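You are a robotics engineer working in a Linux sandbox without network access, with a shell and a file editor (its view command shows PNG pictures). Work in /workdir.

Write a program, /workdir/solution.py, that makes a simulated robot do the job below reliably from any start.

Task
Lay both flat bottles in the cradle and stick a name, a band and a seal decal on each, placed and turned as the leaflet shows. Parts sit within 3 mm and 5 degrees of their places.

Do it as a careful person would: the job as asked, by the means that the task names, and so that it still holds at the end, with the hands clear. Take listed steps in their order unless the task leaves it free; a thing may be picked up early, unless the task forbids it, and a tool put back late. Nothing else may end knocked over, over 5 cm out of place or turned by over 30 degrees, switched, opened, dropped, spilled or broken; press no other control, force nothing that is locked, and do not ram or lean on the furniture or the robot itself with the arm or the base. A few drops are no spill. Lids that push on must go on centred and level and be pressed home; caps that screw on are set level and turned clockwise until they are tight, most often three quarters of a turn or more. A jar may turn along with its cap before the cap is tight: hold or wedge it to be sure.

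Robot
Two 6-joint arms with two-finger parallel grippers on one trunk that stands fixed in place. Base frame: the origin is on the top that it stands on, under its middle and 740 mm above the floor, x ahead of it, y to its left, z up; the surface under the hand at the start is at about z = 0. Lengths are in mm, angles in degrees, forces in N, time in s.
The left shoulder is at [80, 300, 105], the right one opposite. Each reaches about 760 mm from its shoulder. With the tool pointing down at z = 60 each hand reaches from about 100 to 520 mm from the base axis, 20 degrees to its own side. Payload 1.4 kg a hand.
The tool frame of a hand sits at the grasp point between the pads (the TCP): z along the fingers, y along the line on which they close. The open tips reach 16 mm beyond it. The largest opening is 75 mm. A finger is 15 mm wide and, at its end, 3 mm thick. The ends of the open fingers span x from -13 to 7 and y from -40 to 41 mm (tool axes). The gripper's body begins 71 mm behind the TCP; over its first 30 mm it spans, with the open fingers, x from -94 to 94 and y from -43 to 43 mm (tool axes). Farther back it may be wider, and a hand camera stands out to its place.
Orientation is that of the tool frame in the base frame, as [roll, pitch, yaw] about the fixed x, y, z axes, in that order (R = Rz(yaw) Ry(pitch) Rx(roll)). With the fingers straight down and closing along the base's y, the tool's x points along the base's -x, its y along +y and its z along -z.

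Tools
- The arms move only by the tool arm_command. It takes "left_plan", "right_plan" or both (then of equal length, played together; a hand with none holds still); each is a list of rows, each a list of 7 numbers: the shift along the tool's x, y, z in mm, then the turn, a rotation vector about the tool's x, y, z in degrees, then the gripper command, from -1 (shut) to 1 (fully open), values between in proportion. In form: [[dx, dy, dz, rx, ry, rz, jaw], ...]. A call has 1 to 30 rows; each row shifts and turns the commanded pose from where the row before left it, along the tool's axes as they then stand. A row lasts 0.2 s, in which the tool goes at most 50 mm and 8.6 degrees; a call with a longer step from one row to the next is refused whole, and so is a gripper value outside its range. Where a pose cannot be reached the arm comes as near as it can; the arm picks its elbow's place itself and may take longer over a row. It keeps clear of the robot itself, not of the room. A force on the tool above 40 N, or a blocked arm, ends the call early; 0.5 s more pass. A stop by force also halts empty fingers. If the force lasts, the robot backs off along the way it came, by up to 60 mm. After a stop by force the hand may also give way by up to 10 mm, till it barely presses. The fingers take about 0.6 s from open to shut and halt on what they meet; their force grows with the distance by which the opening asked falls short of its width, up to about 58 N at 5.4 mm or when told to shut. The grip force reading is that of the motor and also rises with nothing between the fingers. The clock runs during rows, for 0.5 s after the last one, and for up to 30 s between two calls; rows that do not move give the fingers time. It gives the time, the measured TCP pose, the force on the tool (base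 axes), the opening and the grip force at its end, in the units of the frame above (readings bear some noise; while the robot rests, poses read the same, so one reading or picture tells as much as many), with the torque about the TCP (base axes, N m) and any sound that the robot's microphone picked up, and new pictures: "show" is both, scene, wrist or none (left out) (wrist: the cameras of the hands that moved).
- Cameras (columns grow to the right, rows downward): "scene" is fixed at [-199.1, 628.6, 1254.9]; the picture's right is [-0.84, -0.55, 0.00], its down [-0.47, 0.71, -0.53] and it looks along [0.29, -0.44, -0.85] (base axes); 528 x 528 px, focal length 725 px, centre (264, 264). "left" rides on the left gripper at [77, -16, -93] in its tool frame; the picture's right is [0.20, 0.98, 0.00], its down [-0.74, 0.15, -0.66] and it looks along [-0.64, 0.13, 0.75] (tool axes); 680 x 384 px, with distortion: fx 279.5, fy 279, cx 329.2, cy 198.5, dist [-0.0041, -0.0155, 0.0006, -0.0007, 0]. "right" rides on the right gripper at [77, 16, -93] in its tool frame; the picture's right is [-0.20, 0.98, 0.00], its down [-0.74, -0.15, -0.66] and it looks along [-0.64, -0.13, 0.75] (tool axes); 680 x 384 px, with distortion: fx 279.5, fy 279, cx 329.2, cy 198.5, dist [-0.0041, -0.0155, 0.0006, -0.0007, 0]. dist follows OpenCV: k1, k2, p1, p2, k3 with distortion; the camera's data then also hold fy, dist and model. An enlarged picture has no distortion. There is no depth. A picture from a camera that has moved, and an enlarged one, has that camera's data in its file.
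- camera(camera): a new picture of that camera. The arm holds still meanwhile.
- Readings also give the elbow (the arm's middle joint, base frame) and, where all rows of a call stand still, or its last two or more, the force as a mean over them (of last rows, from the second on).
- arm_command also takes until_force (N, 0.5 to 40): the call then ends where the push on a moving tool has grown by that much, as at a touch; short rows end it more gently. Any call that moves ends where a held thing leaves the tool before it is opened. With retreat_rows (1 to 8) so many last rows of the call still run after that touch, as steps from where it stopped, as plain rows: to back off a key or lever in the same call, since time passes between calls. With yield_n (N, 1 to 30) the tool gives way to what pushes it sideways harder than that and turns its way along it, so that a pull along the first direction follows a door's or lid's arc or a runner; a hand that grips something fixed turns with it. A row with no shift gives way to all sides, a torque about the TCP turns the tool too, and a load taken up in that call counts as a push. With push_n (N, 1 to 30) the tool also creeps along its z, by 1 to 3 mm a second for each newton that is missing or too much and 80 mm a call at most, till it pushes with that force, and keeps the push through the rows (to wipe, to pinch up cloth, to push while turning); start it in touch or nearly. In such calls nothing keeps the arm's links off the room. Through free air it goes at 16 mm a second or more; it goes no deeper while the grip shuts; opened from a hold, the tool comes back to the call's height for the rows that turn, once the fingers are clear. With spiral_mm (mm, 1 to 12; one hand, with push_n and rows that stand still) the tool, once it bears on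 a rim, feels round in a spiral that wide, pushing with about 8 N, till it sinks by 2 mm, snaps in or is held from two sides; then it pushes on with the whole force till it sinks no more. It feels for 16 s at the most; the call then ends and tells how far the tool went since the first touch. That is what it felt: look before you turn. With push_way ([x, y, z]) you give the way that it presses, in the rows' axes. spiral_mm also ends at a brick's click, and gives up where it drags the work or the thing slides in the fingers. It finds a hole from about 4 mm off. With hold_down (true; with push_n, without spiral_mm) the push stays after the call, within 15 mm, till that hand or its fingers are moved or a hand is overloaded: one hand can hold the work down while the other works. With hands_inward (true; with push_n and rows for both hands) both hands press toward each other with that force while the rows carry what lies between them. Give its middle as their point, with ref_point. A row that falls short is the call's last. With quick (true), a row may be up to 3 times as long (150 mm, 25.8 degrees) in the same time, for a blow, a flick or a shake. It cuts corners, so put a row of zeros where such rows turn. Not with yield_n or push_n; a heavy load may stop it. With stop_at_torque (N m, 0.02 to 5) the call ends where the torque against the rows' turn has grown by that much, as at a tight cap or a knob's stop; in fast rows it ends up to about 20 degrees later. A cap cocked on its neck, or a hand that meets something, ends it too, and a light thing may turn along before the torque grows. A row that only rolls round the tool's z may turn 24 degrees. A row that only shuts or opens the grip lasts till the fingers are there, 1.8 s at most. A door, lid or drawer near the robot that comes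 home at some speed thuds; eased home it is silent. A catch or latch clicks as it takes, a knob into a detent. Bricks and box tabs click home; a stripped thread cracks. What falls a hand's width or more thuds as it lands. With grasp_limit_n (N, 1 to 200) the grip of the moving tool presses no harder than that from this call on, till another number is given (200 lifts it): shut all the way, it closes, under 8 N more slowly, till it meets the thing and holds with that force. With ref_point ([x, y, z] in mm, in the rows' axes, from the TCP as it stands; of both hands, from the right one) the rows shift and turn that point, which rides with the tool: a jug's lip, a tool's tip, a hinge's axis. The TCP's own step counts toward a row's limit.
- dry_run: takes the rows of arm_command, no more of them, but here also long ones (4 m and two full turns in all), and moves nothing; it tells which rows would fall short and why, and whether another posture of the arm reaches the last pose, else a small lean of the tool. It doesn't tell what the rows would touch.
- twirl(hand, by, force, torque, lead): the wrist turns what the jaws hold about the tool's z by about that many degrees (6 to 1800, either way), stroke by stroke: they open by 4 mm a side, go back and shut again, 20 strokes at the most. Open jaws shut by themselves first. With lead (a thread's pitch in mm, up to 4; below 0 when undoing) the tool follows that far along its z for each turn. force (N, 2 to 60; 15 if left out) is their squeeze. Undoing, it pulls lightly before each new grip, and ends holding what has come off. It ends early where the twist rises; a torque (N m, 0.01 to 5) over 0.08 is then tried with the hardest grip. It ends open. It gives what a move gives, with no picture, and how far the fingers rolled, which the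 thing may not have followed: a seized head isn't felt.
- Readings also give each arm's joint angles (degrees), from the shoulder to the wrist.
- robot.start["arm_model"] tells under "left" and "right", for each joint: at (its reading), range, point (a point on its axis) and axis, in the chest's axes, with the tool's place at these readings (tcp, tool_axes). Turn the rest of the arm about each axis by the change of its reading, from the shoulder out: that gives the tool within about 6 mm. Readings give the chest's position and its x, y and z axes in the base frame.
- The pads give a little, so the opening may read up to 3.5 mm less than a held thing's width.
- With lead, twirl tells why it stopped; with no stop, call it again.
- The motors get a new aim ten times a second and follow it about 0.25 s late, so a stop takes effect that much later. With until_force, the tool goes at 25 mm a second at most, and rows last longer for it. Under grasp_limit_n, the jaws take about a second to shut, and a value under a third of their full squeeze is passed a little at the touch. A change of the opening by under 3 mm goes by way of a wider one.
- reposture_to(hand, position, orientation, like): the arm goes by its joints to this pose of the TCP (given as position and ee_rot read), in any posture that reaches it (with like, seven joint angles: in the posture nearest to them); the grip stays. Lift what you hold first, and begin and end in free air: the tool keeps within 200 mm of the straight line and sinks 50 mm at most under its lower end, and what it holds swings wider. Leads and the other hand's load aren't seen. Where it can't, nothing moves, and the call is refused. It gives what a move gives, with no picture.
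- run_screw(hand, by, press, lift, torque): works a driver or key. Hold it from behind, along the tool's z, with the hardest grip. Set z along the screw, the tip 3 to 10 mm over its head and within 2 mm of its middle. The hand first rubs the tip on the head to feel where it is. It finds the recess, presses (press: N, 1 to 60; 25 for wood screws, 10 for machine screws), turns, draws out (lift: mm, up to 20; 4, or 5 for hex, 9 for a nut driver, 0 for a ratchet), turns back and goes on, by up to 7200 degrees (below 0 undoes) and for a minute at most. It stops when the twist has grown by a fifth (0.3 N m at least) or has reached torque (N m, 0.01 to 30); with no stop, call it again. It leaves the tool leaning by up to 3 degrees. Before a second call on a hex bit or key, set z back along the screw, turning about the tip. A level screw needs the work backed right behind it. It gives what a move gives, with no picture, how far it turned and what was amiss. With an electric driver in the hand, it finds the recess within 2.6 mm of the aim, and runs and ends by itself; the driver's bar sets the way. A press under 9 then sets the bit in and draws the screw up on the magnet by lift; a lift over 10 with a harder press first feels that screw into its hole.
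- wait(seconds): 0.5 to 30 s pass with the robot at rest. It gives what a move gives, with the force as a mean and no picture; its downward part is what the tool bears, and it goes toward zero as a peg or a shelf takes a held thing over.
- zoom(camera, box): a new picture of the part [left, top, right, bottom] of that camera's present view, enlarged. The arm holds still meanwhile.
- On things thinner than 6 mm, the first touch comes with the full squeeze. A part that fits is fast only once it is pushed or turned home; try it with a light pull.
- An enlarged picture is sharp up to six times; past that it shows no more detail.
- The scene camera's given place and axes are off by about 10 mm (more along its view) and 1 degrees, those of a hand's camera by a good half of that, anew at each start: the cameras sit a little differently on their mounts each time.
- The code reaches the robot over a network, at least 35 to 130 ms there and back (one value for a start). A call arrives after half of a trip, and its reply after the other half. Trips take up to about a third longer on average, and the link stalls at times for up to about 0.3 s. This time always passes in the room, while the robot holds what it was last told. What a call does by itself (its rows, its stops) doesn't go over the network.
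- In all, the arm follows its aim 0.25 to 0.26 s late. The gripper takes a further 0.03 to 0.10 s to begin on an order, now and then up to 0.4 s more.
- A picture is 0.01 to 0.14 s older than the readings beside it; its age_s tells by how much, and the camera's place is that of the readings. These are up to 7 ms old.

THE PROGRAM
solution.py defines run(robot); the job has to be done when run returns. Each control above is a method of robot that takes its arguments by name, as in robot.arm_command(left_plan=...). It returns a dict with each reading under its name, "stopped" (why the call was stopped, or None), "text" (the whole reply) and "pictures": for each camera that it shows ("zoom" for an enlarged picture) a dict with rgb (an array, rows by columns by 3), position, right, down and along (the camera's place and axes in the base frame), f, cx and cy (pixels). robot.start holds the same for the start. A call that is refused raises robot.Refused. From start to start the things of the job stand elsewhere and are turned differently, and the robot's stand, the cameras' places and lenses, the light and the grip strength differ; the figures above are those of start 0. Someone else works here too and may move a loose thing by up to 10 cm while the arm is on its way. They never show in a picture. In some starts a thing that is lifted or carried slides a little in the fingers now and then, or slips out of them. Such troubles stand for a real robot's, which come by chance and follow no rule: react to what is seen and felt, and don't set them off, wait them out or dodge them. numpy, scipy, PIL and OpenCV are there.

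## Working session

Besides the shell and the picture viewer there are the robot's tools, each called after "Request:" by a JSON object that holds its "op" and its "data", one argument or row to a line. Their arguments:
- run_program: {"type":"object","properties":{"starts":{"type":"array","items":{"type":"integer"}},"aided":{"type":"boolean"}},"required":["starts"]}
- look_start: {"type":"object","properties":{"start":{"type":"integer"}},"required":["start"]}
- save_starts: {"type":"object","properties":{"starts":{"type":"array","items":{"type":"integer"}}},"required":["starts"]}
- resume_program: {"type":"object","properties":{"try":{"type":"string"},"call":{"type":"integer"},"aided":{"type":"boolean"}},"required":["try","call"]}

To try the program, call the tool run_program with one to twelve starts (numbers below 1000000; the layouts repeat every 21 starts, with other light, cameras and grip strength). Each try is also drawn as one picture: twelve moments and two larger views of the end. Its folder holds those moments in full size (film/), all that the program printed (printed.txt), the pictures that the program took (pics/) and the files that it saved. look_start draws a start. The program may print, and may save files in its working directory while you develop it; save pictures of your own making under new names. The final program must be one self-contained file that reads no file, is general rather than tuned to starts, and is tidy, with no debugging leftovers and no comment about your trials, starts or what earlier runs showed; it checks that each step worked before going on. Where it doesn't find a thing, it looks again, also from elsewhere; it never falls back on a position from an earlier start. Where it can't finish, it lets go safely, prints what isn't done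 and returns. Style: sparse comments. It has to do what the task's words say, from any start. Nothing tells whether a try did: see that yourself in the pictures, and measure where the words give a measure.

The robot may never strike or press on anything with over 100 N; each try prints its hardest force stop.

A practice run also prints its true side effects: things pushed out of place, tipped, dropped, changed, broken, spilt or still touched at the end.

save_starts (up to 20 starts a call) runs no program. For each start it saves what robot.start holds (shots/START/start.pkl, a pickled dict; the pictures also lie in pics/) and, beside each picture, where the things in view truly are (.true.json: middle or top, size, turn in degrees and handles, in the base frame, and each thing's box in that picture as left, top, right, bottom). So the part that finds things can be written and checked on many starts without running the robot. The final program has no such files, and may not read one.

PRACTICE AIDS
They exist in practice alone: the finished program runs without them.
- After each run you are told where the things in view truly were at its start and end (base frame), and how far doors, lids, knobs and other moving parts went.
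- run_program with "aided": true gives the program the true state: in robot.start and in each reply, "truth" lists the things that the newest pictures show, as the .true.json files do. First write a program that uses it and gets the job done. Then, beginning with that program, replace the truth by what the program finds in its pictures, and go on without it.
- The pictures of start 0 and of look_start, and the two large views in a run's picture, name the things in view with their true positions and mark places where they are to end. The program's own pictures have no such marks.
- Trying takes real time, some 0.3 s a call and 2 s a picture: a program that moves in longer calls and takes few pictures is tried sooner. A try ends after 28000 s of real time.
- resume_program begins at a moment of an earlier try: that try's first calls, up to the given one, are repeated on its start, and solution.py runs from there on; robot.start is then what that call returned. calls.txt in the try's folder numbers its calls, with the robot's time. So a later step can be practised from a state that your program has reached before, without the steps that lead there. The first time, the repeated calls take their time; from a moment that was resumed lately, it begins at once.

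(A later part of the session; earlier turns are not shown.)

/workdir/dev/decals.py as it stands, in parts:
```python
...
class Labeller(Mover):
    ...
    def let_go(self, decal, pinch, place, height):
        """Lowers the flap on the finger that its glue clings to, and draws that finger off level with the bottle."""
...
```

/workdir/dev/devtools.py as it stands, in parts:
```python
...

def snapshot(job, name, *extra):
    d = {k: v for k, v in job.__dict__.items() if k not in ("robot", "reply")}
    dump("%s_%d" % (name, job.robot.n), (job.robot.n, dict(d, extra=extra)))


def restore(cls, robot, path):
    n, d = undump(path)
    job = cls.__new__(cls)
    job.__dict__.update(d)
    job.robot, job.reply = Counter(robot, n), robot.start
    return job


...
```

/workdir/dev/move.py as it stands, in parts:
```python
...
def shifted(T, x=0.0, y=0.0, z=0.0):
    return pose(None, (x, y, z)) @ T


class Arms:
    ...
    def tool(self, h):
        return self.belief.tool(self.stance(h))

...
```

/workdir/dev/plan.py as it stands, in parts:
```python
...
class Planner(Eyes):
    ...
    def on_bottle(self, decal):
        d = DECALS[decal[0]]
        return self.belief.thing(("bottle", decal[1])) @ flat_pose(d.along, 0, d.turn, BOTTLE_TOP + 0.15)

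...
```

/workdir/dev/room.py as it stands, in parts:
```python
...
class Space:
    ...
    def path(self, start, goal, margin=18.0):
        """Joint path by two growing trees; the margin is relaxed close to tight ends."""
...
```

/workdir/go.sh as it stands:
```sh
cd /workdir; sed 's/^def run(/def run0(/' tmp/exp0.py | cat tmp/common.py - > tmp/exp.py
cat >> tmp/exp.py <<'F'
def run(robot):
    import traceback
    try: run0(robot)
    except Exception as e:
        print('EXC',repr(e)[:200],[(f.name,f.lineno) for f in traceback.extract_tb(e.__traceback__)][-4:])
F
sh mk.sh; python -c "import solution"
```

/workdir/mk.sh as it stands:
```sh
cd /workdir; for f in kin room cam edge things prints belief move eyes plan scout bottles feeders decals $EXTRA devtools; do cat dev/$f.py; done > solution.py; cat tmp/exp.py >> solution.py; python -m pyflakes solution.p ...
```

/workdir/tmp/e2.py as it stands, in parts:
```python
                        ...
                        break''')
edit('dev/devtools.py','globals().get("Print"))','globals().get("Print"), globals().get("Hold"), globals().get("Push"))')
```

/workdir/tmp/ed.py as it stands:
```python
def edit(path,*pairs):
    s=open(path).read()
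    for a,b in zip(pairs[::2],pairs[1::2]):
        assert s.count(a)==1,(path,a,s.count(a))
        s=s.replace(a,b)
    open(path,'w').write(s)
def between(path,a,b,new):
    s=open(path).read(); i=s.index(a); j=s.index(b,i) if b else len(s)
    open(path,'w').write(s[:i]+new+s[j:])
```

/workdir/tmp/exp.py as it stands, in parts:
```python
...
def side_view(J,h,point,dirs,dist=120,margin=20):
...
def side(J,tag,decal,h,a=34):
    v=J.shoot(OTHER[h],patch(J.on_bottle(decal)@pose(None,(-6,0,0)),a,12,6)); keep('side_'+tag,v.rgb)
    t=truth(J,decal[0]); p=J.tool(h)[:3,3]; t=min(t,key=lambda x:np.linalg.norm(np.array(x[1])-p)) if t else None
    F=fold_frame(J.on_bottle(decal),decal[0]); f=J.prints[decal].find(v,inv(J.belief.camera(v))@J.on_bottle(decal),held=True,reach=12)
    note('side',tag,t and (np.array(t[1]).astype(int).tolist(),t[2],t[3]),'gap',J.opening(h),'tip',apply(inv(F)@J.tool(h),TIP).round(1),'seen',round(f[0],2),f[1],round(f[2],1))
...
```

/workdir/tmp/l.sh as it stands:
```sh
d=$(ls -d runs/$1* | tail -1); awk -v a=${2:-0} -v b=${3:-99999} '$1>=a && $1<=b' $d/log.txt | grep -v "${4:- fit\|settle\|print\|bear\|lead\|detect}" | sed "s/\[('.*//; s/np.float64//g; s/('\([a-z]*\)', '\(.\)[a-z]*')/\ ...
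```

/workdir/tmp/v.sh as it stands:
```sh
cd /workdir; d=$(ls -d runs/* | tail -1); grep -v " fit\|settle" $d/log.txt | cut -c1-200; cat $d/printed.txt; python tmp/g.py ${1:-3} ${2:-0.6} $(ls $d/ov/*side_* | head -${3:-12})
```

```bash
cd /workdir; grep -n "TROUBLE\|stopped\|CHECK" runs/075_start2/log.txt | head -40 | cut -c1-220; sh tmp/l.sh 075_start2 60 200 " fit\|print\|bear\|lead\|detect" | head -90
```

```text
107:100 TROUBLE the bottle isn't where it was
108:100 TROUBLE the bottle isn't where it was
118:117 stopped: 1 (row 1: the arm would meet the robot's body; short by 4.0 mm and 1.0 degrees) right joints allow a turn abou
120:119 stopped: 1 (row 1: the arm would meet the robot's body; short by 4.0 mm and 1.0 degrees) right joints allow a turn abou
121:119 TROUBLE the right arm was stopped
122:119 TROUBLE the right arm was stopped
130:136 stopped: 3 (row 3: the arm would meet the robot's body; short by 5.0 mm and 0.0 degrees) right joints allow a turn abou
131:136 TROUBLE the right arm was stopped
132:136 TROUBLE the right arm was stopped
140:150 stopped: 3 (row 3: the arm would meet the robot's body; short by 4.0 mm and 0.0 degrees) right joints allow a turn abou
141:150 TROUBLE the right arm was stopped
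142:150 TROUBLE the right arm was stopped
150:169 stopped: 3 (row 3: the arm would meet the robot's body; short by 4.0 mm and 0.0 degrees) right joints allow a turn abou
151:169 TROUBLE the right arm was stopped
152:169 TROUBLE the right arm was stopped
160:180 stopped: 3 (row 3: the arm would meet the robot's body; short by 4.0 mm and 0.0 degrees) right joints allow a turn abou
161:180 TROUBLE the right arm was stopped
162:180 TROUBLE the right arm was stopped
170:193 stopped: 2 (row 2: the arm would meet the robot's body; short by 5.0 mm and 0.0 degrees) right joints allow a turn abou
171:193 TROUBLE the right arm was stopped
172:193 TROUBLE the right arm was stopped
173:195 CHECKPOINT bottles 195 t 295.0
231:263 CHECKPOINT feeders 263 t 416.4
285:354 CHECKPOINT nameleft 354 t 578.0
295:367 stopped: 2 (row 2: the arm would meet the robot's body; short by 5.0 mm and 0.0 degrees) right joints allow a turn abou
296:367 TROUBLE the right arm was stopped
297:367 TROUBLE the right arm was stopped
305:379 stopped: 2 (row 2: the arm would meet the robot's body; short by 6.0 mm and 0.0 degrees) right joints allow a turn abou
306:379 TROUBLE the right arm was stopped
307:379 TROUBLE the right arm was stopped
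315:391 stopped: 3 (row 3: the arm would meet the robot's body; short by 5.0 mm and 1.0 degrees) right joints allow a turn abou
316:391 TROUBLE the right arm was stopped
317:391 TROUBLE the right arm was stopped
325:404 stopped: 2 (row 2: the arm would meet the robot's body; short by 7.0 mm and 0.0 degrees) right joints allow a turn abou
326:404 TROUBLE the right arm was stopped
327:404 TROUBLE the right arm was stopped
335:416 stopped: 2 (row 2: the arm would meet the robot's body; short by 4.0 mm and 0.0 degrees) right joints allow a turn abou
336:416 TROUBLE the right arm was stopped
337:416 TROUBLE the right arm was stopped
345:428 stopped: 2 (row 2: the arm would meet the robot's body; short by 5.0 mm and 0.0 degrees) right joints allow a turn abou
62 held [0.66 0.08 0.25 0.02 0.4 0.09]
65 held [0.52 0.09 0.32 0.01 0.44 0.09]
70 settle 4 [-0.7 -0.1 -0.6 0.6 0.5 -0.4]
71 held [ 0.43 0.08 0.45 -0.05 0.41 0.04]
77 settle 5 [-1.3 -0.5 0.9 0.5 0.4 0.5]
78 held [ 0.39 0.09 0.54 -0.07 0.4 0.07]
84 settle 5 [-0.2 -0.7 1. 0.4 -0.3 0.1]
85 held [ 0.48 0.07 0.59 -0.09 0.45 0.07]
87 settle 1 [-0.6 -0.2 -0.2 -0. 0. -0.1]
92 seat error left [ 0.19 0.44 0. -0.13]
95 seat error right [ -0.32 -341.31 -26. 15.71]
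95 grasp (0.0, Grasp(hand='right', flip=0, lean=0, along=-10))
99 settle 0 [-0.8 -0.4 0.9 -0.2 0.1 0.2]
100 TROUBLE the bottle isn't where it was
100 TROUBLE the bottle isn't where it was
111 seat error right [ -88.42 -316.76 -26. 16.76]
111 grasp ((1.2460686751192895), Grasp(hand='right', flip=0, lean=0, along=-10))
117 stopped: 1 (row 1: the arm would meet the robot's body; short by 4.0 mm and 1.0 degrees) right joints allow a turn abou
119 stopped: 1 (row 1: the arm would meet the robot's body; short by 4.0 mm and 1.0 degrees) right joints allow a turn abou
119 TROUBLE the right arm was stopped
119 TROUBLE the right arm was stopped
122 seat error right [ -87.94 -316.8 -26. 16.8 ]
122 grasp ((1.1910204047585893), Grasp(hand='right', flip=0, lean=0, along=-10))
129 settle 3 [ 0.2 -0.4 -5.1 0.3 0. 0.4]
134 settle 3 [ 0.8 -1. -5. 0. 0.1 0.5]
136 stopped: 3 (row 3: the arm would meet the robot's body; short by 5.0 mm and 0.0 degrees) right joints allow a turn abou
136 TROUBLE the right arm was stopped
136 TROUBLE the right arm was stopped
139 seat error right [ -87.9 -316.96 -26. 16.83]
139 grasp ((0.9347057595826413), Grasp(hand='right', flip=0, lean=0, along=-10))
146 settle 3 [ 1. 1.3 -0.2 0.2 -0.1 0.5]
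148 settle 0 [ 0.8 0.9 -0. 0.1 -0.2 0.3]
150 stopped: 3 (row 3: the arm would meet the robot's body; short by 4.0 mm and 0.0 degrees) right joints allow a turn abou
150 TROUBLE the right arm was stopped
150 TROUBLE the right arm was stopped
155 seat error right [ -87.88 -317.02 -26. 16.78]
155 grasp ((0.7384979552988966), Grasp(hand='right', flip=0, lean=0, along=-10))
162 settle 3 [-3.6 -2.2 -4.9 -1.2 1.3 0.7]
167 settle 3 [-3.2 -2.9 -4.5 -1.2 1.7 1. ]
169 stopped: 3 (row 3: the arm would meet the robot's body; short by 4.0 mm and 0.0 degrees) right joints allow a turn abou
169 TROUBLE the right arm was stopped
169 TROUBLE the right arm was stopped
172 seat error right [ -87.91 -317.14 -26. 16.76]
172 grasp ((0.7801532196390895), Grasp(hand='right', flip=0, lean=0, along=-10))
176 settle 0 [-0. 0.9 -1. 0.6 0. -0.1]
178 settle 0 [ 0.2 0.5 0.2 0.2 -0. -0. ]
180 stopped: 3 (row 3: the arm would meet the robot's body; short by 4.0 mm and 0.0 degrees) right joints allow a turn abou
180 TROUBLE the right arm was stopped
180 TROUBLE the right arm was stopped
185 seat error right [ -87.85 -317.11 -26. 16.79]
185 grasp ((0.7441091126677861), Grasp(hand='right', flip=0, lean=0, along=-10))
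189 settle 0 [ 0.5 0.8 -0.6 0.2 -0.3 0.1]
191 settle 0 [ 0.7 0.8 -0.5 0.2 -0.4 0.1]
193 stopped: 2 (row 2: the arm would meet the robot's body; short by 5.0 mm and 0.0 degrees) right joints allow a turn abou
193 TROUBLE the right arm was stopped
193 TROUBLE the right arm was stopped
195 CHECKPOINT bottles 195 t 295.0
199 effort left inf [193.52 179.93 -38.12]
199 better place 9.971945461601502 Hold(hand='left', end=1, tilt=65) (array([270. , 154.93]), -36.0)
```

View /workdir/runs/075_start2/film.png

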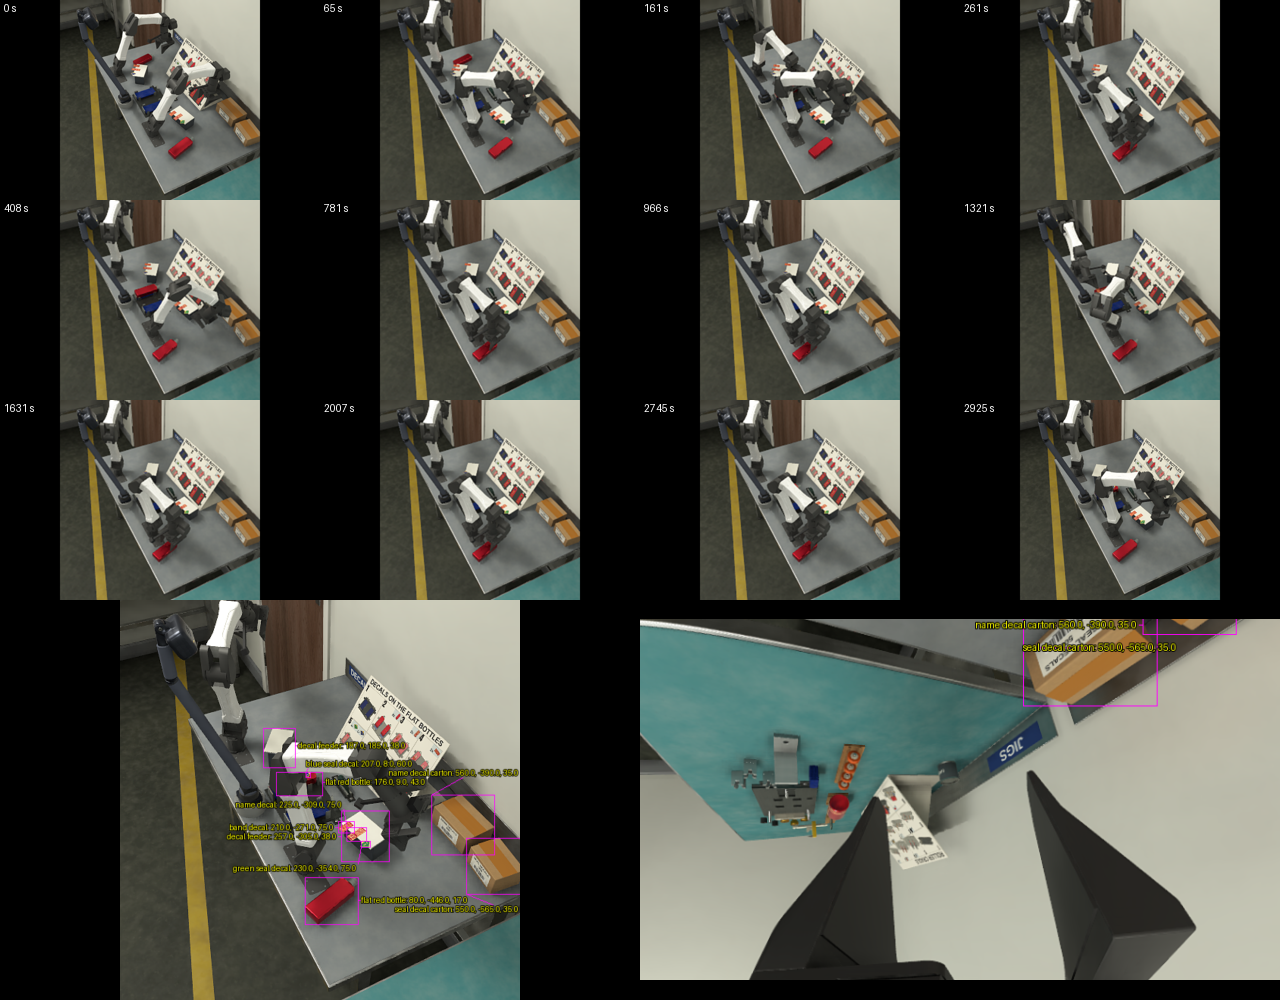

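```bash
cd /workdir && for s in 11 3 2; do echo == $s; grep "seat error\|CHECK\|Pinch\|slid\|nudge\|dab" runs/075_start$s/log.txt | grep -v "error right \[ *-8[0-9]" | sed "s/\[('.*//; s/np.float64//g; s/  */ /g" | cut -c1-150; done
```

```text
== 11
58 seat error left [-32.77 358.21 -26. -2.71]
102 seat error left [-0.58 0.58 0. -0.2 ]
105 seat error right [ 129.05 -323.88 -26. 32.43]
149 seat error right [ 0.84 -0.51 0. 0.2 ]
150 CHECKPOINT bottles 150 t 252.0
181 slid Hold(hand='left', end=1, tilt=55) [24.12 17.88] [307.47 283.67 -1.47] 
183 nudge right [ 26. -65.] 23.751258379610405 -3.1419871749972756 [ 194.22 -169.46] 0.17814187349455235
202 slid Push(hand='right', spot=7) [0.42 0.05] [ 185.31 -183.06 -9.56] 
202 nudge right [ 26. -65.] 23.293395918435607 -3.5448770700250094 [ 193.81 -169.52] 0.1320621140737695
220 slid Push(hand='right', spot=7) [0.22 0.05] [ 185.46 -182.9 -9.52] 
220 nudge left [-12. 65.] 23 -3.898049924217929 [ 176.97 -196.45] 0.1787498430274259
245 slid Push(hand='left', spot=2) [9.7 7.35] [ 179.71 -190.72 -2.16] 
245 nudge right [ 26. -65.] 29 9.822436825880914 [ 186.4 -176.2] 7.533572675390925
265 slid Push(hand='right', spot=7) [0.44 0.04] [ 179.37 -190.44 -2.2 ] 
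265 nudge right [ 7. -65.] 24.825748240745938 9.426037365541362 [ 186.3 -176.03] 3.7584023575209704
285 slid Push(hand='right', spot=5) [21.83 7.01] [ 182.26 -168.81 4.81] 
323 slid Hold(hand='right', end=-1, tilt=55) [132.92 40.74] [ 312.6 -194.9 -35.93] 
324 CHECKPOINT feeders 324 t 576.9
326 seat error left [-0.52 0.29 0. -0.32]
329 ('name', 'left') 5.86 Pinch(hand='left', flip=0, skew=0, pick=50, lay=65)
382 dab left [-0. -0. -1.] [ 1. -0.01 0. ]
403 CHECKPOINT nameleft 403 t 719.2
405 seat error right [ 0.43 -0.2 0. 0.14]
408 ('name', 'right') 5.96 Pinch(hand='left', flip=0, skew=0, pick=50, lay=60)
464 dab right [ 0. 0. -1.] [-1. 0.01 0. ]
485 CHECKPOINT nameright 485 t 855.6
487 seat error left [-0.46 0.35 0. -0.41]
490 ('band', 'left') 1.06 Pinch(hand='left', flip=1, skew=0, pick=50, lay=55)
536 dab left [ 0. -0. -1.] [0.01 1. 0. ]
557 CHECKPOINT bandleft 557 t 980.7
559 seat error right [-1.11 -0.02 0. -0.06]
563 ('band', 'right') 5.01596049411038 Pinch(hand='left', flip=1, skew=0, pick=40, lay=45)
628 dab right [-0.26 0. -0.97] [0.01 1. 0. ]
649 CHECKPOINT bandright 649 t 1132.6
651 seat error left [-0.28 0.07 0. -0.41]
654 ('seal', 'left') 0.16 Pinch(hand='left', flip=1, skew=0, pick=50, lay=50)
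715 dab right [-0. 0. -1.] [-0.01 -1. 0. ]
736 CHECKPOINT sealleft 736 t 1272.5
738 seat error right [-0.83 0.74 0. -0.45]
741 ('seal', 'right') 5.531785544609833 Pinch(hand='left', flip=0, skew=0, pick=50, lay=40)
827 dab right [ 0. -0. -1.] [0.01 1. 0. ]
848 CHECKPOINT sealright 848 t 1441.4
882 slid Hold(hand='left', end=1, tilt=55) [25.26 19.24] [283.18 290.64 17.78] 
915 slid Hold(hand='right', end=-1, tilt=55) [121.23 35.51] [ 191.88 -184.68 -0.42] 
917 seat error left [-0.05 0.51 0. -0.26]
928 seat error right [ 0.25 1.07 0. -0.2 ]
== 3
48 seat error left [111.53 284.46 -26. -8.18]
91 seat error left [ 0.62 -0.2 0. -0.14]
94 seat error right [ 131.04 -256.96 -26. -13.42]
132 seat error right [-0.38 -0.31 0. 0.2 ]
133 CHECKPOINT bottles 133 t 206.8
135 nudge left [ 39.5 -50. ] 21 -23.898066740330187 [153.5 166.12] 1.8816841438362721
154 slid Push(hand='left', spot=0) [21.75 15.57] [146.96 161.5 -6.83] 
154 nudge left [ 39.5 -50. ] 23 -5.259713512204158 [131.53 157.37] -19.644942777233805
174 slid Push(hand='left', spot=0) [29.14 17.6 ] [125.65 181.37 -24.44] 
174 nudge left [ 7. 65.] 27 2.3099697921792313 [123.47 149.5 ] -36.357594955572225
196 slid Push(hand='left', spot=4) [36.53 11.09] [107.18 149.85 -35.53] 
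196 nudge right [ 39.5 -50. ] 23 18.75262648349647 [ 99.73 164.01] -42.37801346119526
223 slid Push(hand='right', spot=0) [20.75 14.47] [ 93.04 165.03 -50. ] 
223 nudge left [26. 65.] 29 19.204272750353894 [ 85.68 150.84] -59.69608871482549
246 slid Push(hand='left', spot=6) [1.44 0.22] [ 92.46 163.72 -49.78] 
246 nudge left [26. 65.] 29 19.17202042392023 [ 85.15 149.5 ] -59.4717762128254
264 slid Push(hand='left', spot=6) [0.27 0.01] [ 92.63 163.92 -49.77] 
264 nudge left [26. 65.] 29 18.935871264357516 [ 85.32 149.7 ] -59.46486598324577
282 slid Push(hand='left', spot=6) [0.47 0.09] [ 92.25 164.21 -49.86] 
282 nudge left [ 7. 65.] 28.789656889044892 19.049311012580574 [ 85.15 149.87] -55.82028876260611
301 slid Push(hand='left', spot=4) [21.31 8.59] [ 74.65 152.2 -58.45] 
344 slid Hold(hand='left', end=1, tilt=65) [199.1 22.49] [273.75 152.12 -35.96] 
374 slid Hold(hand='right', end=-1, tilt=55) [37.34 11.26] [ 308.4 -236.49 -36.06] 
375 CHECKPOINT feeders 375 t 614.0
377 seat error left [0.54 0.25 0. 0. ]
380 ('name', 'left') 5.86 Pinch(hand='left', flip=0, skew=0, pick=50, lay=65)
433 dab right [ 0. 0. -1.] [-1. 0.01 0. ]
454 CHECKPOINT nameleft 454 t 756.2
456 seat error right [-0.58 0.44 0. 0.21]
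459 ('name', 'right') 10.001956414207124 Pinch(hand='right', flip=1, skew=0, pick=50, lay=70)
504 dab right [ 0. 0. -1.] [-1. 0.01 0. ]
525 CHECKPOINT nameright 525 t 883.4
527 seat error left [-0.49 -0.31 0. -0.06]
533 ('band', 'left') 0.16 Pinch(hand='left', flip=0, skew=0, pick=50, lay=50)
588 dab right [-0.26 0. -0.97] [0.01 1. 0. ]
609 CHECKPOINT bandleft 609 t 1026.8
611 seat error right [-0.74 0.4 0. 0.22]
614 ('band', 'right') 8.51 Pinch(hand='left', flip=1, skew=-15, pick=45, lay=50)
705 dab right [ 0. -0. -1.] [0.01 1. 0. ]
726 CHECKPOINT bandright 726 t 1202.4
728 seat error left [-0.79 0.52 0. -0.24]
731 ('seal', 'left') 0.16 Pinch(hand='left', flip=1, skew=0, pick=50, lay=50)
779 dab right [ 0. -0. -1.] [0.01 1. 0. ]
800 CHECKPOINT sealleft 800 t 1319.4
802 seat error right [-0.04 1.25 0. -0.23]
805 ('seal', 'right') 16.07219082789597 Pinch(hand='left', flip=0, skew=0, pick=50, lay=50)
915 dab right [ 0. -0. -1.] [0.01 1. 0. ]
936 CHECKPOINT sealright 936 t 1523.6
967 TROUBLE the feeder doesn't slide
978 slid Hold(hand='left', end=1, tilt=65) [94.06 34.97] [180.32 155.58 -1.14] 
1007 slid Hold(hand='right', end=-1, tilt=55) [39.57 11.3 ] [ 279.02 -209.36 -24.85] 
1009 seat error left [-0.45 0.44 0. -0.12]
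1020 seat error right [ 3.74 1.01 0. -0.24]
== 2
48 seat error left [124.57 342.52 -26. 13.34]
92 seat error left [ 0.19 0.44 0. -0.13]
95 seat error right [ -0.32 -341.31 -26. 15.71]
195 CHECKPOINT bottles 195 t 295.0
230 slid Hold(hand='left', end=1, tilt=65) [82.07 2.34] [272.08 156.2 -35.78] 
262 slid Hold(hand='right', end=-1, tilt=65) [83.11 1.28] [ 312.25 -252.66 11.65] 
263 CHECKPOINT feeders 263 t 416.4
265 seat error left [ 0.48 0.4 0. -0.24]
268 ('name', 'left') 2.96 Pinch(hand='left', flip=0, skew=0, pick=50, lay=60)
333 dab right [ 0. 0. -1.] [-1. 0.02 0. ]
354 CHECKPOINT nameleft 354 t 578.0
925 CHECKPOINT nameright 925 t 1257.4
928 seat error left [-0.89 -0. 0. -0.07]
931 ('band', 'left') 0.16 Pinch(hand='left', flip=0, skew=0, pick=50, lay=50)
998 dab left [-0. 0. -1.] [-0.02 -1. 0. ]
1022 CHECKPOINT bandleft 1022 t 1409.7
1573 CHECKPOINT bandright 1573 t 2051.9
1576 seat error left [0.39 0.13 0. 0.05]
1579 ('seal', 'left') 0.16 Pinch(hand='left', flip=1, skew=0, pick=50, lay=50)
1666 dab right [ 0. -0. -1.] [0.02 1. 0. ]
1687 CHECKPOINT sealleft 1687 t 2223.6
2149 CHECKPOINT sealright 2149 t 2755.6
2183 slid Hold(hand='left', end=1, tilt=65) [87.53 1.91] [188.41 180.9 -38.09] 
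2212 slid Hold(hand='right', end=-1, tilt=65) [83.22 0.38] [ 250.02 -308.6 12.18] 
2214 seat error left [ 7.73 0.64 0. -0.3 ]
```

```bash
cd /workdir && grep -l dry_run tmp/*.py dev/*.py dev_bak1/*.py; ls tmp | tr '\n' ' '
```

```text
008_start11_fit.pkl a.png b.png b1.py b2.py b3.py bottles.pkl bs.py bs2.py common.py crop.py d1.py d2.py d3.py d4.py d5.py d6.py e1.py e2.py ed.py exp.py exp0.py exp_pinch.py f1.py flip.py fr.py fr2.py fr3.py fr4.py fr5.py g.py geo.py geo2.py grid.py k.py km.py l.sh lf.py m0.png m1.png m2.png m3.png mont.py o1.txt o2.txt okbad.pkl ov.py p1.py p2.py p3.py p4.py p5.py p6.py pj.py pr.py pr2.py pr3.py s.sh s1.py s2.py sd.py sd2.py shares.py t1.py t1.txt t2.py t2.txt t3.py t4.py t5.py up.py v.sh variant vp.py vpf.py w.sh whole.py 
```

```bash
cd /workdir && sh tmp/l.sh 075_start3 802 920 " fit\|print\|lead\|detect"; echo; sh tmp/l.sh 075_start2 1579 1690 " fit\|print\|lead\|detect"
```

```text
802 seat error right [-0.04 1.25 0. -0.23]
805 measure r seal-r 0.96 [0. 0.01 0.09] 1.0 true None 
805 seal-r 16.07219082789597 Pinch(hand='left', flip=0, skew=0, pick=50, lay=50)
816 settle 4 [-0.1 -0.1 -1.1 0.4 0. 0.1]
819 settle 1 [ 0.4 -0.1 -0.4 0.4 0.5 0.2]
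825 settle 4 [ 0.4 -0.3 0.6 0.6 1.1 0.3]
831 settle 4 [-0.2 1.1 0.2 0.7 0.5 0. ]
833 stand [-1.77 3.72] 3.989522978294977
835 measure l seal-r 0.13 [0. 0. 0.] 0.0 true None 
837 lookout 35.811425082714614
843 settle 2 [ 0.4 -0.1 0.5 -0.1 0.1 0.3]
846 settle 1 [ 0.2 0.5 -1.2 0.2 -0.3 -0. ]
854 settle 6 [ 0.4 0.6 0.4 0.2 -0. -0.2]
856 bear [-0.3, -2.0, 4.2] [-1.1 1.6 -3.8 0.6 0.4 0.1]
858 measure r seal-r 0.98 [ 2.94 -0.33 0.41] 1.1 true ([5.0, 0.0], 0, 65.0, 0) 
858 now [ 2.5 -1.95 1.37 0.01 -0.63 -0.21] aim [0. 0. 0. 0. 0. 0.]
863 settle 3 [-0.5 0.2 0.2 0. 0.1 -0.2]
865 bear [0.9, -2.9, 4.9] [-0.9 2.1 -5. 0.6 0.4 0.1]
867 measure r seal-r 0.97 [-0.51 -3.36 -0.5 ] 0.9 true ([2.0, -3.0], 0, 65.0, 0) 
867 now [-1.68 -2.98 1.3 -0.39 -0.07 -0.84] aim [-1.69 -0.62 1.87 0. 0. -0.52]
875 settle 6 [ 1. 0.2 1. -0. 0.6 0. ]
877 bear [0.1, -2.1, 3.7] [-1.8 2.2 -4. 0.6 0.4 -0. ]
879 measure r seal-r 0.97 [-0.37 -3.08 -0.4 ] 0.9 true ([2.0, -3.0], 0, 65.0, 0) 
879 now [-1.73 -2.81 1.12 0.06 -0.1 -0.54] aim [-1.81 2.04 1.8 0. 0. -0.13]
886 settle 5 [-0.5 0.2 -0.2 -0. 0.5 -0.2]
888 bear [0.9, -1.6, 4.8] [-1.1 1.5 -3.3 0.6 0.3 -0. ]
890 measure r seal-r 0.98 [-0.47 2.62 0.52] 1.2 true ([2.0, 3.0], 0, 65.0, 0) 
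890 now [-1.16 2.72 1.52 0.09 -0.46 0.3 ] aim [-1.72 3.51 1.62 0. 0. 0.18]
894 settle 2 [ 0.1 -0.3 -0.3 0.2 0.3 0.3]
896 bear [0.4, -2.3, 3.8] [-2. 3.1 -5.4 1.1 0.5 0. ]
898 measure r seal-r 0.98 [-1.53 -0.13 -0.35] 1.1 true ([1.0, 0.0], 0, 65.0, 0) 
898 now [-2.48 1.11 0.97 0.07 -0.01 -0.41] aim [-1.14 2.13 2. 0. 0. -0.13]
903 settle 3 [-0.2 -0.1 0.6 -0.3 0.1 0. ]
905 bear [0.3, -2.1, 3.2] [-0.6 1.9 -4.2 0.6 0.2 -0. ]
907 measure r seal-r 0.98 [ 1.13 -0.96 -0.15] 1.1 true ([3.0, -1.0], 0, 65.0, 0) 
907 let go [-3.78 3.93] 8.1 38 9 [-7.23 1.04] [[-7.2, 1.0], [-7.2, 1.0], [-7.2, 1.0], [-16.7, 1.0]]
911 measure r seal-r 0.97 [-8.14 -1.08 -0.13] 3.4 true ([-7.0, -1.0], -1, 63.0, 8) 
915 measure r seal-r 0.92 [-7.93 -0.58 -1.72] 1.0 true ([-7.0, -1.0], -1, 63.0, 8) 
915 dab right [ 0. -0. -1.] [0.01 1. 0. ]

1579 measure r seal-l 0.95 [-0.12 -0.14 0.06] 1.0 true None 
1579 seal-l 0.16 Pinch(hand='left', flip=1, skew=0, pick=50, lay=50)
1587 settle 2 [ 0.4 -0.5 0.8 -0.5 -0.2 -0.1]
1590 settle 1 [-0.4 -0.6 0.7 0. 0. -0.7]
1594 settle 2 [-0.4 0.2 -0.8 0.1 0.6 0.5]
1597 settle 1 [ 0.3 -0.1 -0.7 0.5 -0. -0.6]
1599 stand [-4.01 4.44] 5.9803504775956196
1601 measure l seal-l 0.22 [0. 0. 0.] 0.0 true None 
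1603 lookout 29.392406927358287
1607 settle 0 [ 0.5 -0.6 -0.4 -0.2 0.1 -0. ]
1610 settle 1 [ 0. -0.7 0.8 -0.2 -0.1 -0. ]
1614 settle 2 [ 0.2 -0.4 0.4 -0.1 -0. -0.3]
1616 bear [0.4, -0.7, 6.5] [-0.2 1.1 -1.7 0.4 -0.1 0. ]
1618 measure r seal-l 0.96 [ 0.96 -1.75 -0.43] 0.6 true ([3.0, -2.0], 0, 65.0, 0) 
1618 now [-0.03 -2.24 0.95 0.04 -0.05 -0.19] aim [0. 0. 0. 0. 0. 0.]
1626 settle 6 [ 0.3 0. 0.6 -0.5 0.1 -0.4]
1628 bear [0.8, 0.0, 6.0] [ 0.2 1. -1.4 0.5 -0.2 0.1]
1630 measure r seal-l 0.96 [ 0.67 -2.1 0.34] 0.7 true ([2.0, -2.0], 0, 65.0, 0) 
1630 now [-0.04 -2.53 1.25 0.27 0.2 0.78] aim [-0.98 0.62 1.45 0. 0. 0.33]
1636 settle 4 [-0. 0.1 -0.6 -0.2 0.5 -0.7]
1638 bear [0.5, -1.3, 3.5] [ 0.5 1.6 -2.4 0.6 -0.1 0.2]
1640 measure r seal-l 0.96 [-0.79 -3.14 0.23] 0.8 true ([2.0, -2.0], 0, 65.0, 0) 
1640 now [-1.9 -3.39 1.48 -0.08 0.21 0.74] aim [-1.18 1.71 1.75 0. 0. 0.27]
1646 settle 4 [-0.2 -0.2 0.6 -0.5 0.4 -0.4]
1648 bear [0.5, 0.4, 5.8] [ 0.2 1.4 -2.4 0.5 -0.2 0.1]
1650 measure r seal-l 0.97 [ 0.39 3.31 -0.06] 1.9 true ([3.0, 3.0], 0, 66.0, 6) 
1650 now [ 0.04 2.33 2.57 0.22 -0.02 0.15] aim [-1. 3.37 1.98 0. 0. 0.18]
1654 settle 2 [-0.2 0.4 0.5 0.5 0.2 -0.2]
1656 bear [-0.2, -1.0, 5.6] [ 0.2 1.4 -2.2 0.4 -0.1 0.1]
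1658 measure r seal-l 0.97 [ 0.47 0.57 -0.4 ] 0.8 true ([3.0, 1.0], -1, 65.0, 0) 
1658 let go [-4.45 5.86] 5.9 29 9 [-7.9 2.97] [[-8.1, 2.3], [-8.1, 2.2], [-8.2, 2.1], [-16.7, 1.6]]
1662 measure r seal-l 0.97 [ 0.54 0.63 -0.41] 0.8 true ([1.0, 1.0], -1, 60.0, 0) 
1666 measure r seal-l 0.96 [ 0.34 0.98 -0.2 ] 1.0 true ([1.0, 1.0], -1, 60.0, 0) 
1666 dab right [ 0. -0. -1.] [0.02 1. 0. ]
1672 bear [0.4, 0.9, 14.3] [ 0.9 -1.6 -2.5 -0.3 -0. -0.2]
1675 bear [-1.3, 2.5, 14.6] [-0. -0.2 -1.3 -0.2 -0.1 0. ]
1678 bear [1.4, 0.4, 13.5] [ 0.4 -0.9 -2.1 -0.3 -0. 0. ]
1681 bear [0.3, 1.2, 15.5] [-0.3 -0.5 -1.5 -0.3 -0.1 0.1]
1684 bear [1.2, 1.6, 13.7] [ 0. -0.4 -0.9 -0.2 -0.1 0.1]
1687 CHECKPOINT sealleft 1687 t 2223.6
1689 seat error right [ -87.4 -317.22 -26. 16.71]
```

```bash
cd /workdir && ls runs/075_start3/ov | awk '$0>="900" && $0<"920"' | tr '\n' ' '; ls runs/075_start3/pics | tail -45 | tr '\n' ' '; sed -n '905,915p' runs/075_start3/calls.txt | cut -c1-250; grep -a "^(90[5-9]\|^(91[01]" runs/075_start3/args.txt | cut -c1-700
```

```text
900.jpg 907.jpg 907match.jpg 911.jpg 911match.jpg 914.jpg 915.jpg 915match.jpg 919.jpg 875_left.png 878_left.json 878_left.png 894_zoom.json 894_zoom.png 898_right.json 898_right.png 899_left.json 899_left.png 903_left.json 903_left.png 907_left.json 907_left.png 917_zoom.json 917_zoom.png 919_left.json 919_left.png 926_zoom.json 926_zoom.png 928_left.json 928_left.png 939_zoom.json 939_zoom.png 941_left.json 941_left.png 950_zoom.json 950_zoom.png 952_left.json 952_left.png 958_zoom.json 958_zoom.png 960_left.json 960_left.png 967_zoom.json 967_zoom.png 971_zoom.json 971_zoom.png 974_right.json 974_right.png 975_zoom.json 975_zoom.png 979_right.json 979_right.png 999_right.json 999_right.png 905 1465.1 s arm_command
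906 1466.6 s arm_command
907 1466.7 s zoom
908 1468.1 s arm_command
909 1471.5 s arm_command
910 1474.2 s arm_command
911 1474.3 s zoom
912 1481.4 s arm_command
913 1483.4 s arm_command
914 1483.4 s camera
915 1483.6 s zoom
(905, 'arm_command', {'left_plan': [[-0.2, -5.6, -1.1, 1.44, -0.09, -0.54, -1.0], [-1.6, -10.0, 2.9, 1.82, -0.41, -0.62, -1.0], [-1.4, -9.9, 2.9, 1.81, -0.4, -0.62, -1.0], [-1.5, -9.9, 2.9, 1.82, -0.39, -0.63, -1.0], [-1.3, -9.9, 3.0, 1.82, -0.39, -0.62, -1.0], [-0.0, 0.0, -0.0, -0.0, -0.0, -0.0, -1.0], [-0.0, 0.0, -0.0, -0.0, -0.0, -0.0, -1.0], [-0.0, 0.0, -0.0, -0.0, -0.0, -0.0, -1.0]]})
(906, 'arm_command', {'left_plan': [[1.2, 9.0, -2.9, -1.7, 0.35, 0.6, -1.0], [1.2, 9.0, -2.8, -1.7, 0.36, 0.6, -1.0], [1.3, 9.1, -2.8, -1.7, 0.37, 0.6, -1.0], [1.3, 9.2, -2.8, -1.7, 0.37, 0.59, -1.0], [1.4, 9.2, -2.8, -1.7, 0.38, 0.6, -1.0]]})
(907, 'zoom', {'camera': 'right', 'box': [99, 19, 377, 176]})
(908, 'arm_command', {'left_plan': [[0.0, 0.0, 0.0, 0.0, 0.0, 0.0, -0.76]]})
(909, 'arm_command', {'left_plan': [[0.0, 0.0, 0.0, 0.0, 0.0, 0.0, -0.76], [0.0, 0.0, 0.0, 0.0, 0.0, 0.0, -0.76], [0.0, 0.0, 0.0, 0.0, 0.0, 0.0, -0.76], [-0.9, -5.6, 1.4, 0.66, -0.14, -0.15, -0.76], [-0.4, 2.4, -3.9, -0.6, 0.13, 0.14, -0.76], [2.8, -1.2, -1.6, -0.05, 0.29, -0.32, -0.76], [1.2, -1.0, -0.9, 0.0, 0.13, -0.17, -0.76], [-0.2, -0.3, -0.5, 0.02, 0.0, 0.58, -0.76], [-2.0, -0.3, -0.1, -0.12, -0.59, -0.01, -0.76], [0.9, -0.9, -0.8, 0.01, 0.11, 0.03, -0.76], [-0.7, -0.6, -0.4, -0.03, -0.17, -0.0, -0.76], [-0.3, -0.7, -0.5, 0.01, -0.0, -0.0, -0.76], [0.9, -0.9, -0.9, 0.0, 0.11, -0.14, -0.76], [-0.0, -0.0, 0.0, 0.0, 0.0, 0.0, -0.76]]})
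(910, 'arm_command', {'left_plan': [[-0.9, -1.5, -0.9, 0.39, -0.1, -0.06, -0.76], [0.5, 1.7, -3.3, -0.19, -0.02, 0.15, -0.76], [1.5, 11.0, -4.7, -1.1, 0.26, 0.27, -0.76], [-0.0, 2.2, -2.2, -0.06, 0.02, 0.01, -0.76], [-0.1, 1.7, -2.1, 0.0, -0.0, -0.0, -0.76], [-0.1, 1.7, -2.0, 0.0, -0.0, -0.0, -0.76], [-0.1, 1.7, -2.0, 0.01, -0.0, -0.0, -0.76], [-0.1, 1.7, -2.0, -0.0, -0.0, -0.0, -0.76], [-0.1, 1.7, -2.1, 0.0, -0.01, -0.0, -0.76], [-0.1, 1.7, -2.0, 0.0, 0.0, -0.0, -0.76], [0.0, -0.0, -0.0, 0.0, 0.0, -0.0, -0.76]]})
(911, 'zoom', {'camera': 'right', 'box': [100, 20, 378, 177]})
```

```bash
cd /workdir && cat tmp/g.py; python tmp/g.py 2 1.0 runs/075_start3/ov/{907,911,915}.jpg runs/075_start3/ov/900.jpg
```

```text
import sys,cv2,numpy as np,glob
# g.py cols scale files...
n=int(sys.argv[1]); sc=float(sys.argv[2]); fs=sys.argv[3:]
ims=[cv2.resize(cv2.imread(f),None,fx=sc,fy=sc,interpolation=cv2.INTER_AREA if sc<1 else cv2.INTER_CUBIC) for f in fs]
h=max(i.shape[0] for i in ims); w=max(i.shape[1] for i in ims); P=[]
for f,i in zip(fs,ims):
    c=np.zeros((h,w,3),np.uint8); c[:i.shape[0],:i.shape[1]]=i
    cv2.putText(c,f.split('/')[-1][:-4],(3,14),0,0.5,(0,255,255),1); P.append(c)
while len(P)%n: P.append(np.zeros((h,w,3),np.uint8))
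cv2.imwrite('/workdir/tmp/a.png',np.vstack([np.hstack(P[k:k+n]) for k in range(0,len(P),n)]))
```

View /workdir/tmp/a.png

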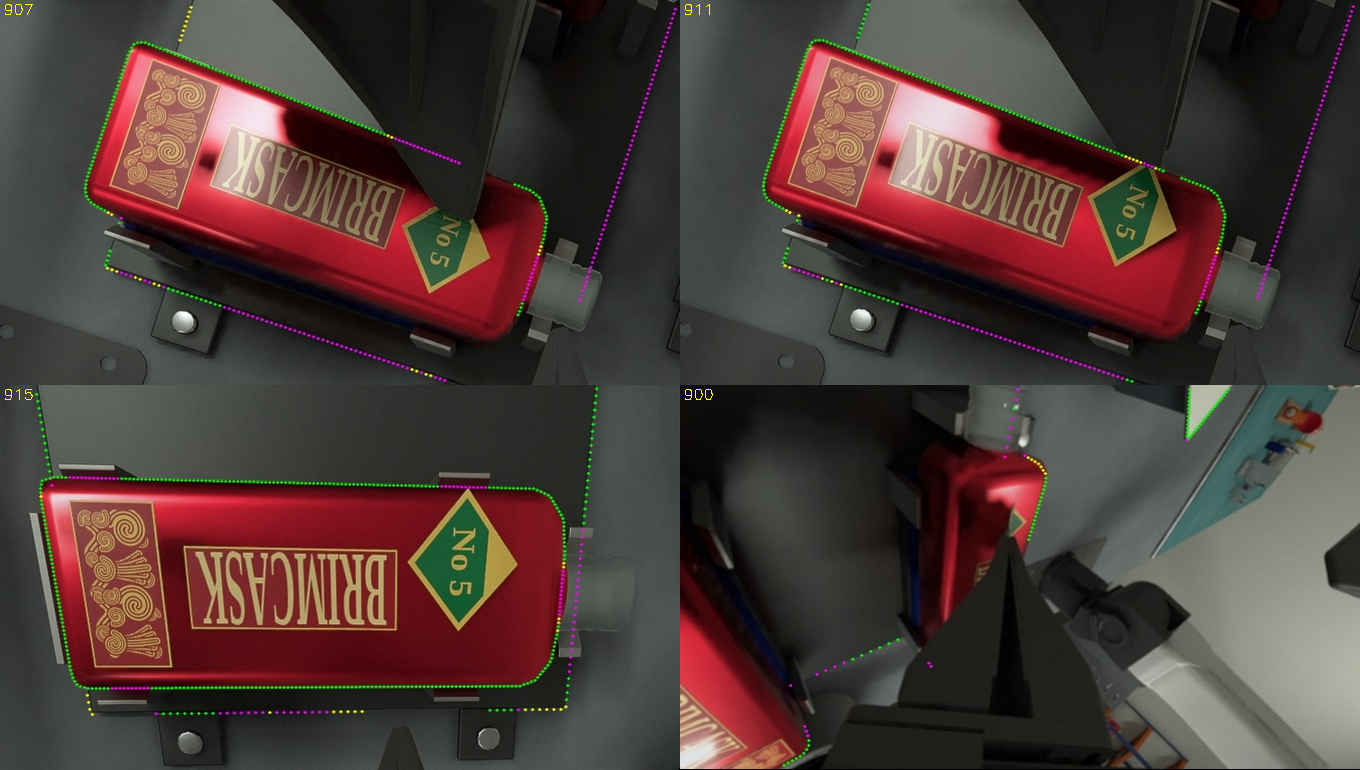

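```bash
cd /workdir && ls runs/075_start3/*.pkl | tr '\n' ' '; cat > tmp/exp0.py <<'EOF'
def run(robot):
    J=restore(Dev,robot,'/workdir/runs/075_start3/letgo_907.pkl')
    decal,pinch,place,height=J.extra; h=pinch.hand
    side_view(J,h,J.on_bottle(decal)[:3,3]+(0,8,4),[(1,0,0.15),(-1,0,0.15),(1,-0.4,0.2)],120)
    J.spy=lambda tag,d,h: side(J,tag,d,h)
    glide=J.glide; n=[0]
    def stepwise(h,targets,mm=5.0,**k):
        A=J.tool(h)
        for T in targets:
            m=int(np.linalg.norm((T-A)[:3,3])/3.3)+1
            if np.linalg.norm((T-A)[:3,3])<0.3: continue
            for i in range(1,min(m,3)+1):
                glide(h,[shifted(A,*(T-A)[:3,3]*i/m)],mm); n[0]+=1; side(J,'s%d'%n[0],decal,h)
            A=T
        return True
    J.glide=stepwise
    J.let_go(decal,pinch,place,height)
EOF
sh go.sh
```

```text
runs/075_start3/bandleft.pkl runs/075_start3/bandright.pkl runs/075_start3/bottles.pkl runs/075_start3/feeders.pkl runs/075_start3/letgo_425.pkl runs/075_start3/letgo_496.pkl runs/075_start3/letgo_580.pkl runs/075_start3/letgo_697.pkl runs/075_start3/letgo_771.pkl runs/075_start3/letgo_907.pkl runs/075_start3/nameleft.pkl runs/075_start3/nameright.pkl runs/075_start3/sealleft.pkl runs/075_start3/sealright.pkl 
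```

Request:
{"op": "resume_program", "data": {
  "try": "075_start3",
  "call": 907,
  "aided": true
}}

```text
start 3: the program ran to its end; ended at 1474 s after 2 calls; force stops 0; side effects: dc seal is still touched; picture: runs/076_start3/film.png
truly, at the start (base frame, mm): flat red bottle middle [280.0, 294.0, 17.0], turned -98.0 degrees; band decal middle [129.0, 201.0, 75.0], turned 9.0 degrees; name decal middle [142.0, 161.0, 75.0], turned -81.0 degrees; blue seal decal middle [143.0, 116.0, 75.0], turned 9.0 degrees; flat red bottle middle [299.0, -386.0, 17.0], turned -103.0 degrees; band decal middle [274.0, -153.0, 75.0], turned -24.0 degrees; name decal middle [263.0, -193.0, 75.0], turned -114.0 degrees; green seal decal middle [239.0, -231.0, 75.0], turned -24.0 degrees; decal feeder middle [291.0, -209.0, 38.0], turned -114.0 degrees; name decal carton middle [560.0, -390.0, 35.0], turned -87.0 degrees; decal feeder middle [174.0, 163.0, 38.0], turned -81.0 degrees; decal squeegee middle [315.0, -60.0, 30.0], turned -90.0 degrees; leaflet middle [502.0, -46.0, 133.0], turned -86.0 degrees; seal decal carton middle [550.0, -565.0, 35.0], turned -95.0 degrees
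truly, at the end (base frame, mm): flat red bottle middle [167.0, 9.0, 43.0], turned -90.0 degrees; band decal middle [99.0, 9.0, 60.0], turned -90.0 degrees; name decal middle [147.0, 9.0, 60.0], turned -90.0 degrees; blue seal decal middle [197.0, 8.0, 60.0], turned -90.0 degrees; flat red bottle middle [172.0, -127.0, 43.0], turned -90.0 degrees; band decal middle [104.0, -127.0, 60.0], turned -90.0 degrees; name decal middle [152.0, -127.0, 60.0], turned -90.0 degrees; green seal decal middle [201.0, -130.0, 65.0], turned -90.0 degrees; decal squeegee middle [315.0, -60.0, 30.0], turned -90.0 degrees; decal feeder middle [319.0, -234.0, 38.0], turned -126.0 degrees; leaflet middle [502.0, -46.0, 133.0], turned -86.0 degrees; decal feeder middle [280.0, 155.0, 38.0], turned -126.0 degrees; name decal carton middle [560.0, -390.0, 35.0], turned -87.0 degrees
EXC AttributeError("Can't get local object 'run0.<locals>.<lambda>'") [('run0', 2365), ('let_go', 2017), ('snapshot', 2258), ('dump', 2217)]
```

```bash
cd /workdir; sh tmp/v.sh 3 0.66 12
```

```text
907 side view 51.46552345458847 [ 158.08 -123.36   57.87]
EXC AttributeError("Can't get local object 'run0.<locals>.<lambda>'") [('run0', 2365), ('let_go', 2017), ('snapshot', 2258), ('dump', 2217)]ls: cannot access 'runs/076_start3/ov/*side_*': No such file or directory
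Traceback (most recent call last):
  File "/workdir/tmp/g.py", line 5, in <module>
    h=max(i.shape[0] for i in ims); w=max(i.shape[1] for i in ims); P=[]
ValueError: max() iterable argument is empty
```

View /workdir/tmp/a.png

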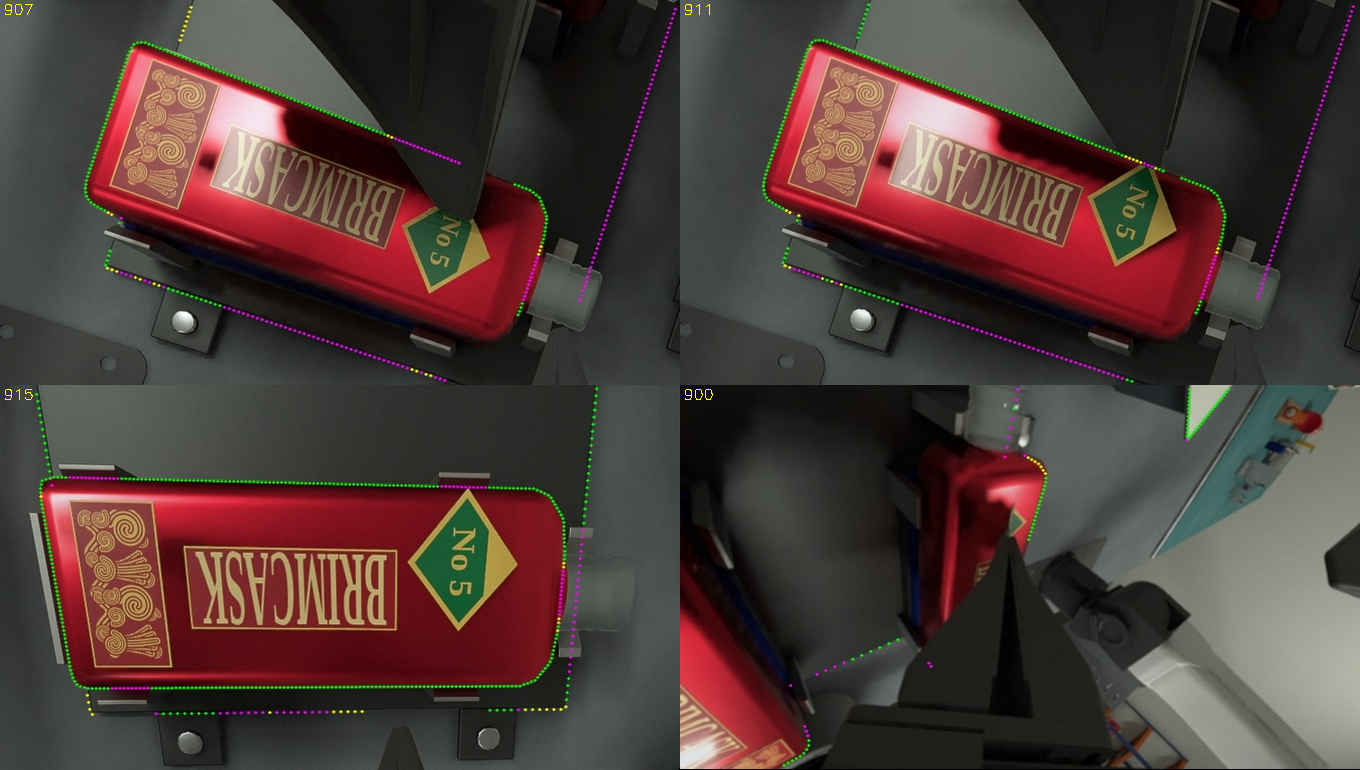

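```bash
cd /workdir && echo 'NOSNAP=[]' >> dev/devtools.py && python - <<'EOF'
import sys; sys.path.insert(0,'tmp')
from ed import *
edit('dev/devtools.py','def snapshot(job, name, *extra):\n','def snapshot(job, name, *extra):\n    if NOSNAP:\n        return\n')
edit('tmp/exp0.py',"    decal,pinch","    NOSNAP.append(1)\n    decal,pinch")
EOF
sh go.sh
```

```text
(no output)
```

Request:
{"op": "resume_program", "data": {
  "try": "075_start3",
  "call": 907,
  "aided": true
}}

```text
start 3: the program ran to its end; ended at 1492 s after 24 calls; force stops 0; side effects: none; picture: runs/077_start3/film.png
truly, at the start (base frame, mm): flat red bottle middle [280.0, 294.0, 17.0], turned -98.0 degrees; band decal middle [129.0, 201.0, 75.0], turned 9.0 degrees; name decal middle [142.0, 161.0, 75.0], turned -81.0 degrees; blue seal decal middle [143.0, 116.0, 75.0], turned 9.0 degrees; flat red bottle middle [299.0, -386.0, 17.0], turned -103.0 degrees; band decal middle [274.0, -153.0, 75.0], turned -24.0 degrees; name decal middle [263.0, -193.0, 75.0], turned -114.0 degrees; green seal decal middle [239.0, -231.0, 75.0], turned -24.0 degrees; decal feeder middle [291.0, -209.0, 38.0], turned -114.0 degrees; name decal carton middle [560.0, -390.0, 35.0], turned -87.0 degrees; decal feeder middle [174.0, 163.0, 38.0], turned -81.0 degrees; decal squeegee middle [315.0, -60.0, 30.0], turned -90.0 degrees; leaflet middle [502.0, -46.0, 133.0], turned -86.0 degrees; seal decal carton middle [550.0, -565.0, 35.0], turned -95.0 degrees
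truly, at the end (base frame, mm): flat red bottle middle [167.0, 9.0, 43.0], turned -90.0 degrees; band decal middle [99.0, 9.0, 60.0], turned -90.0 degrees; name decal middle [147.0, 9.0, 60.0], turned -90.0 degrees; blue seal decal middle [197.0, 8.0, 60.0], turned -90.0 degrees; flat red bottle middle [172.0, -127.0, 43.0], turned -90.0 degrees; band decal middle [104.0, -127.0, 60.0], turned -90.0 degrees; name decal middle [152.0, -127.0, 60.0], turned -90.0 degrees; green seal decal middle [201.0, -128.0, 60.0], turned -90.0 degrees; decal squeegee middle [315.0, -60.0, 30.0], turned -90.0 degrees; decal feeder middle [319.0, -234.0, 38.0], turned -126.0 degrees; leaflet middle [502.0, -46.0, 133.0], turned -86.0 degrees; decal feeder middle [280.0, 155.0, 38.0], turned -126.0 degrees; name decal carton middle [560.0, -390.0, 35.0], turned -87.0 degrees
```

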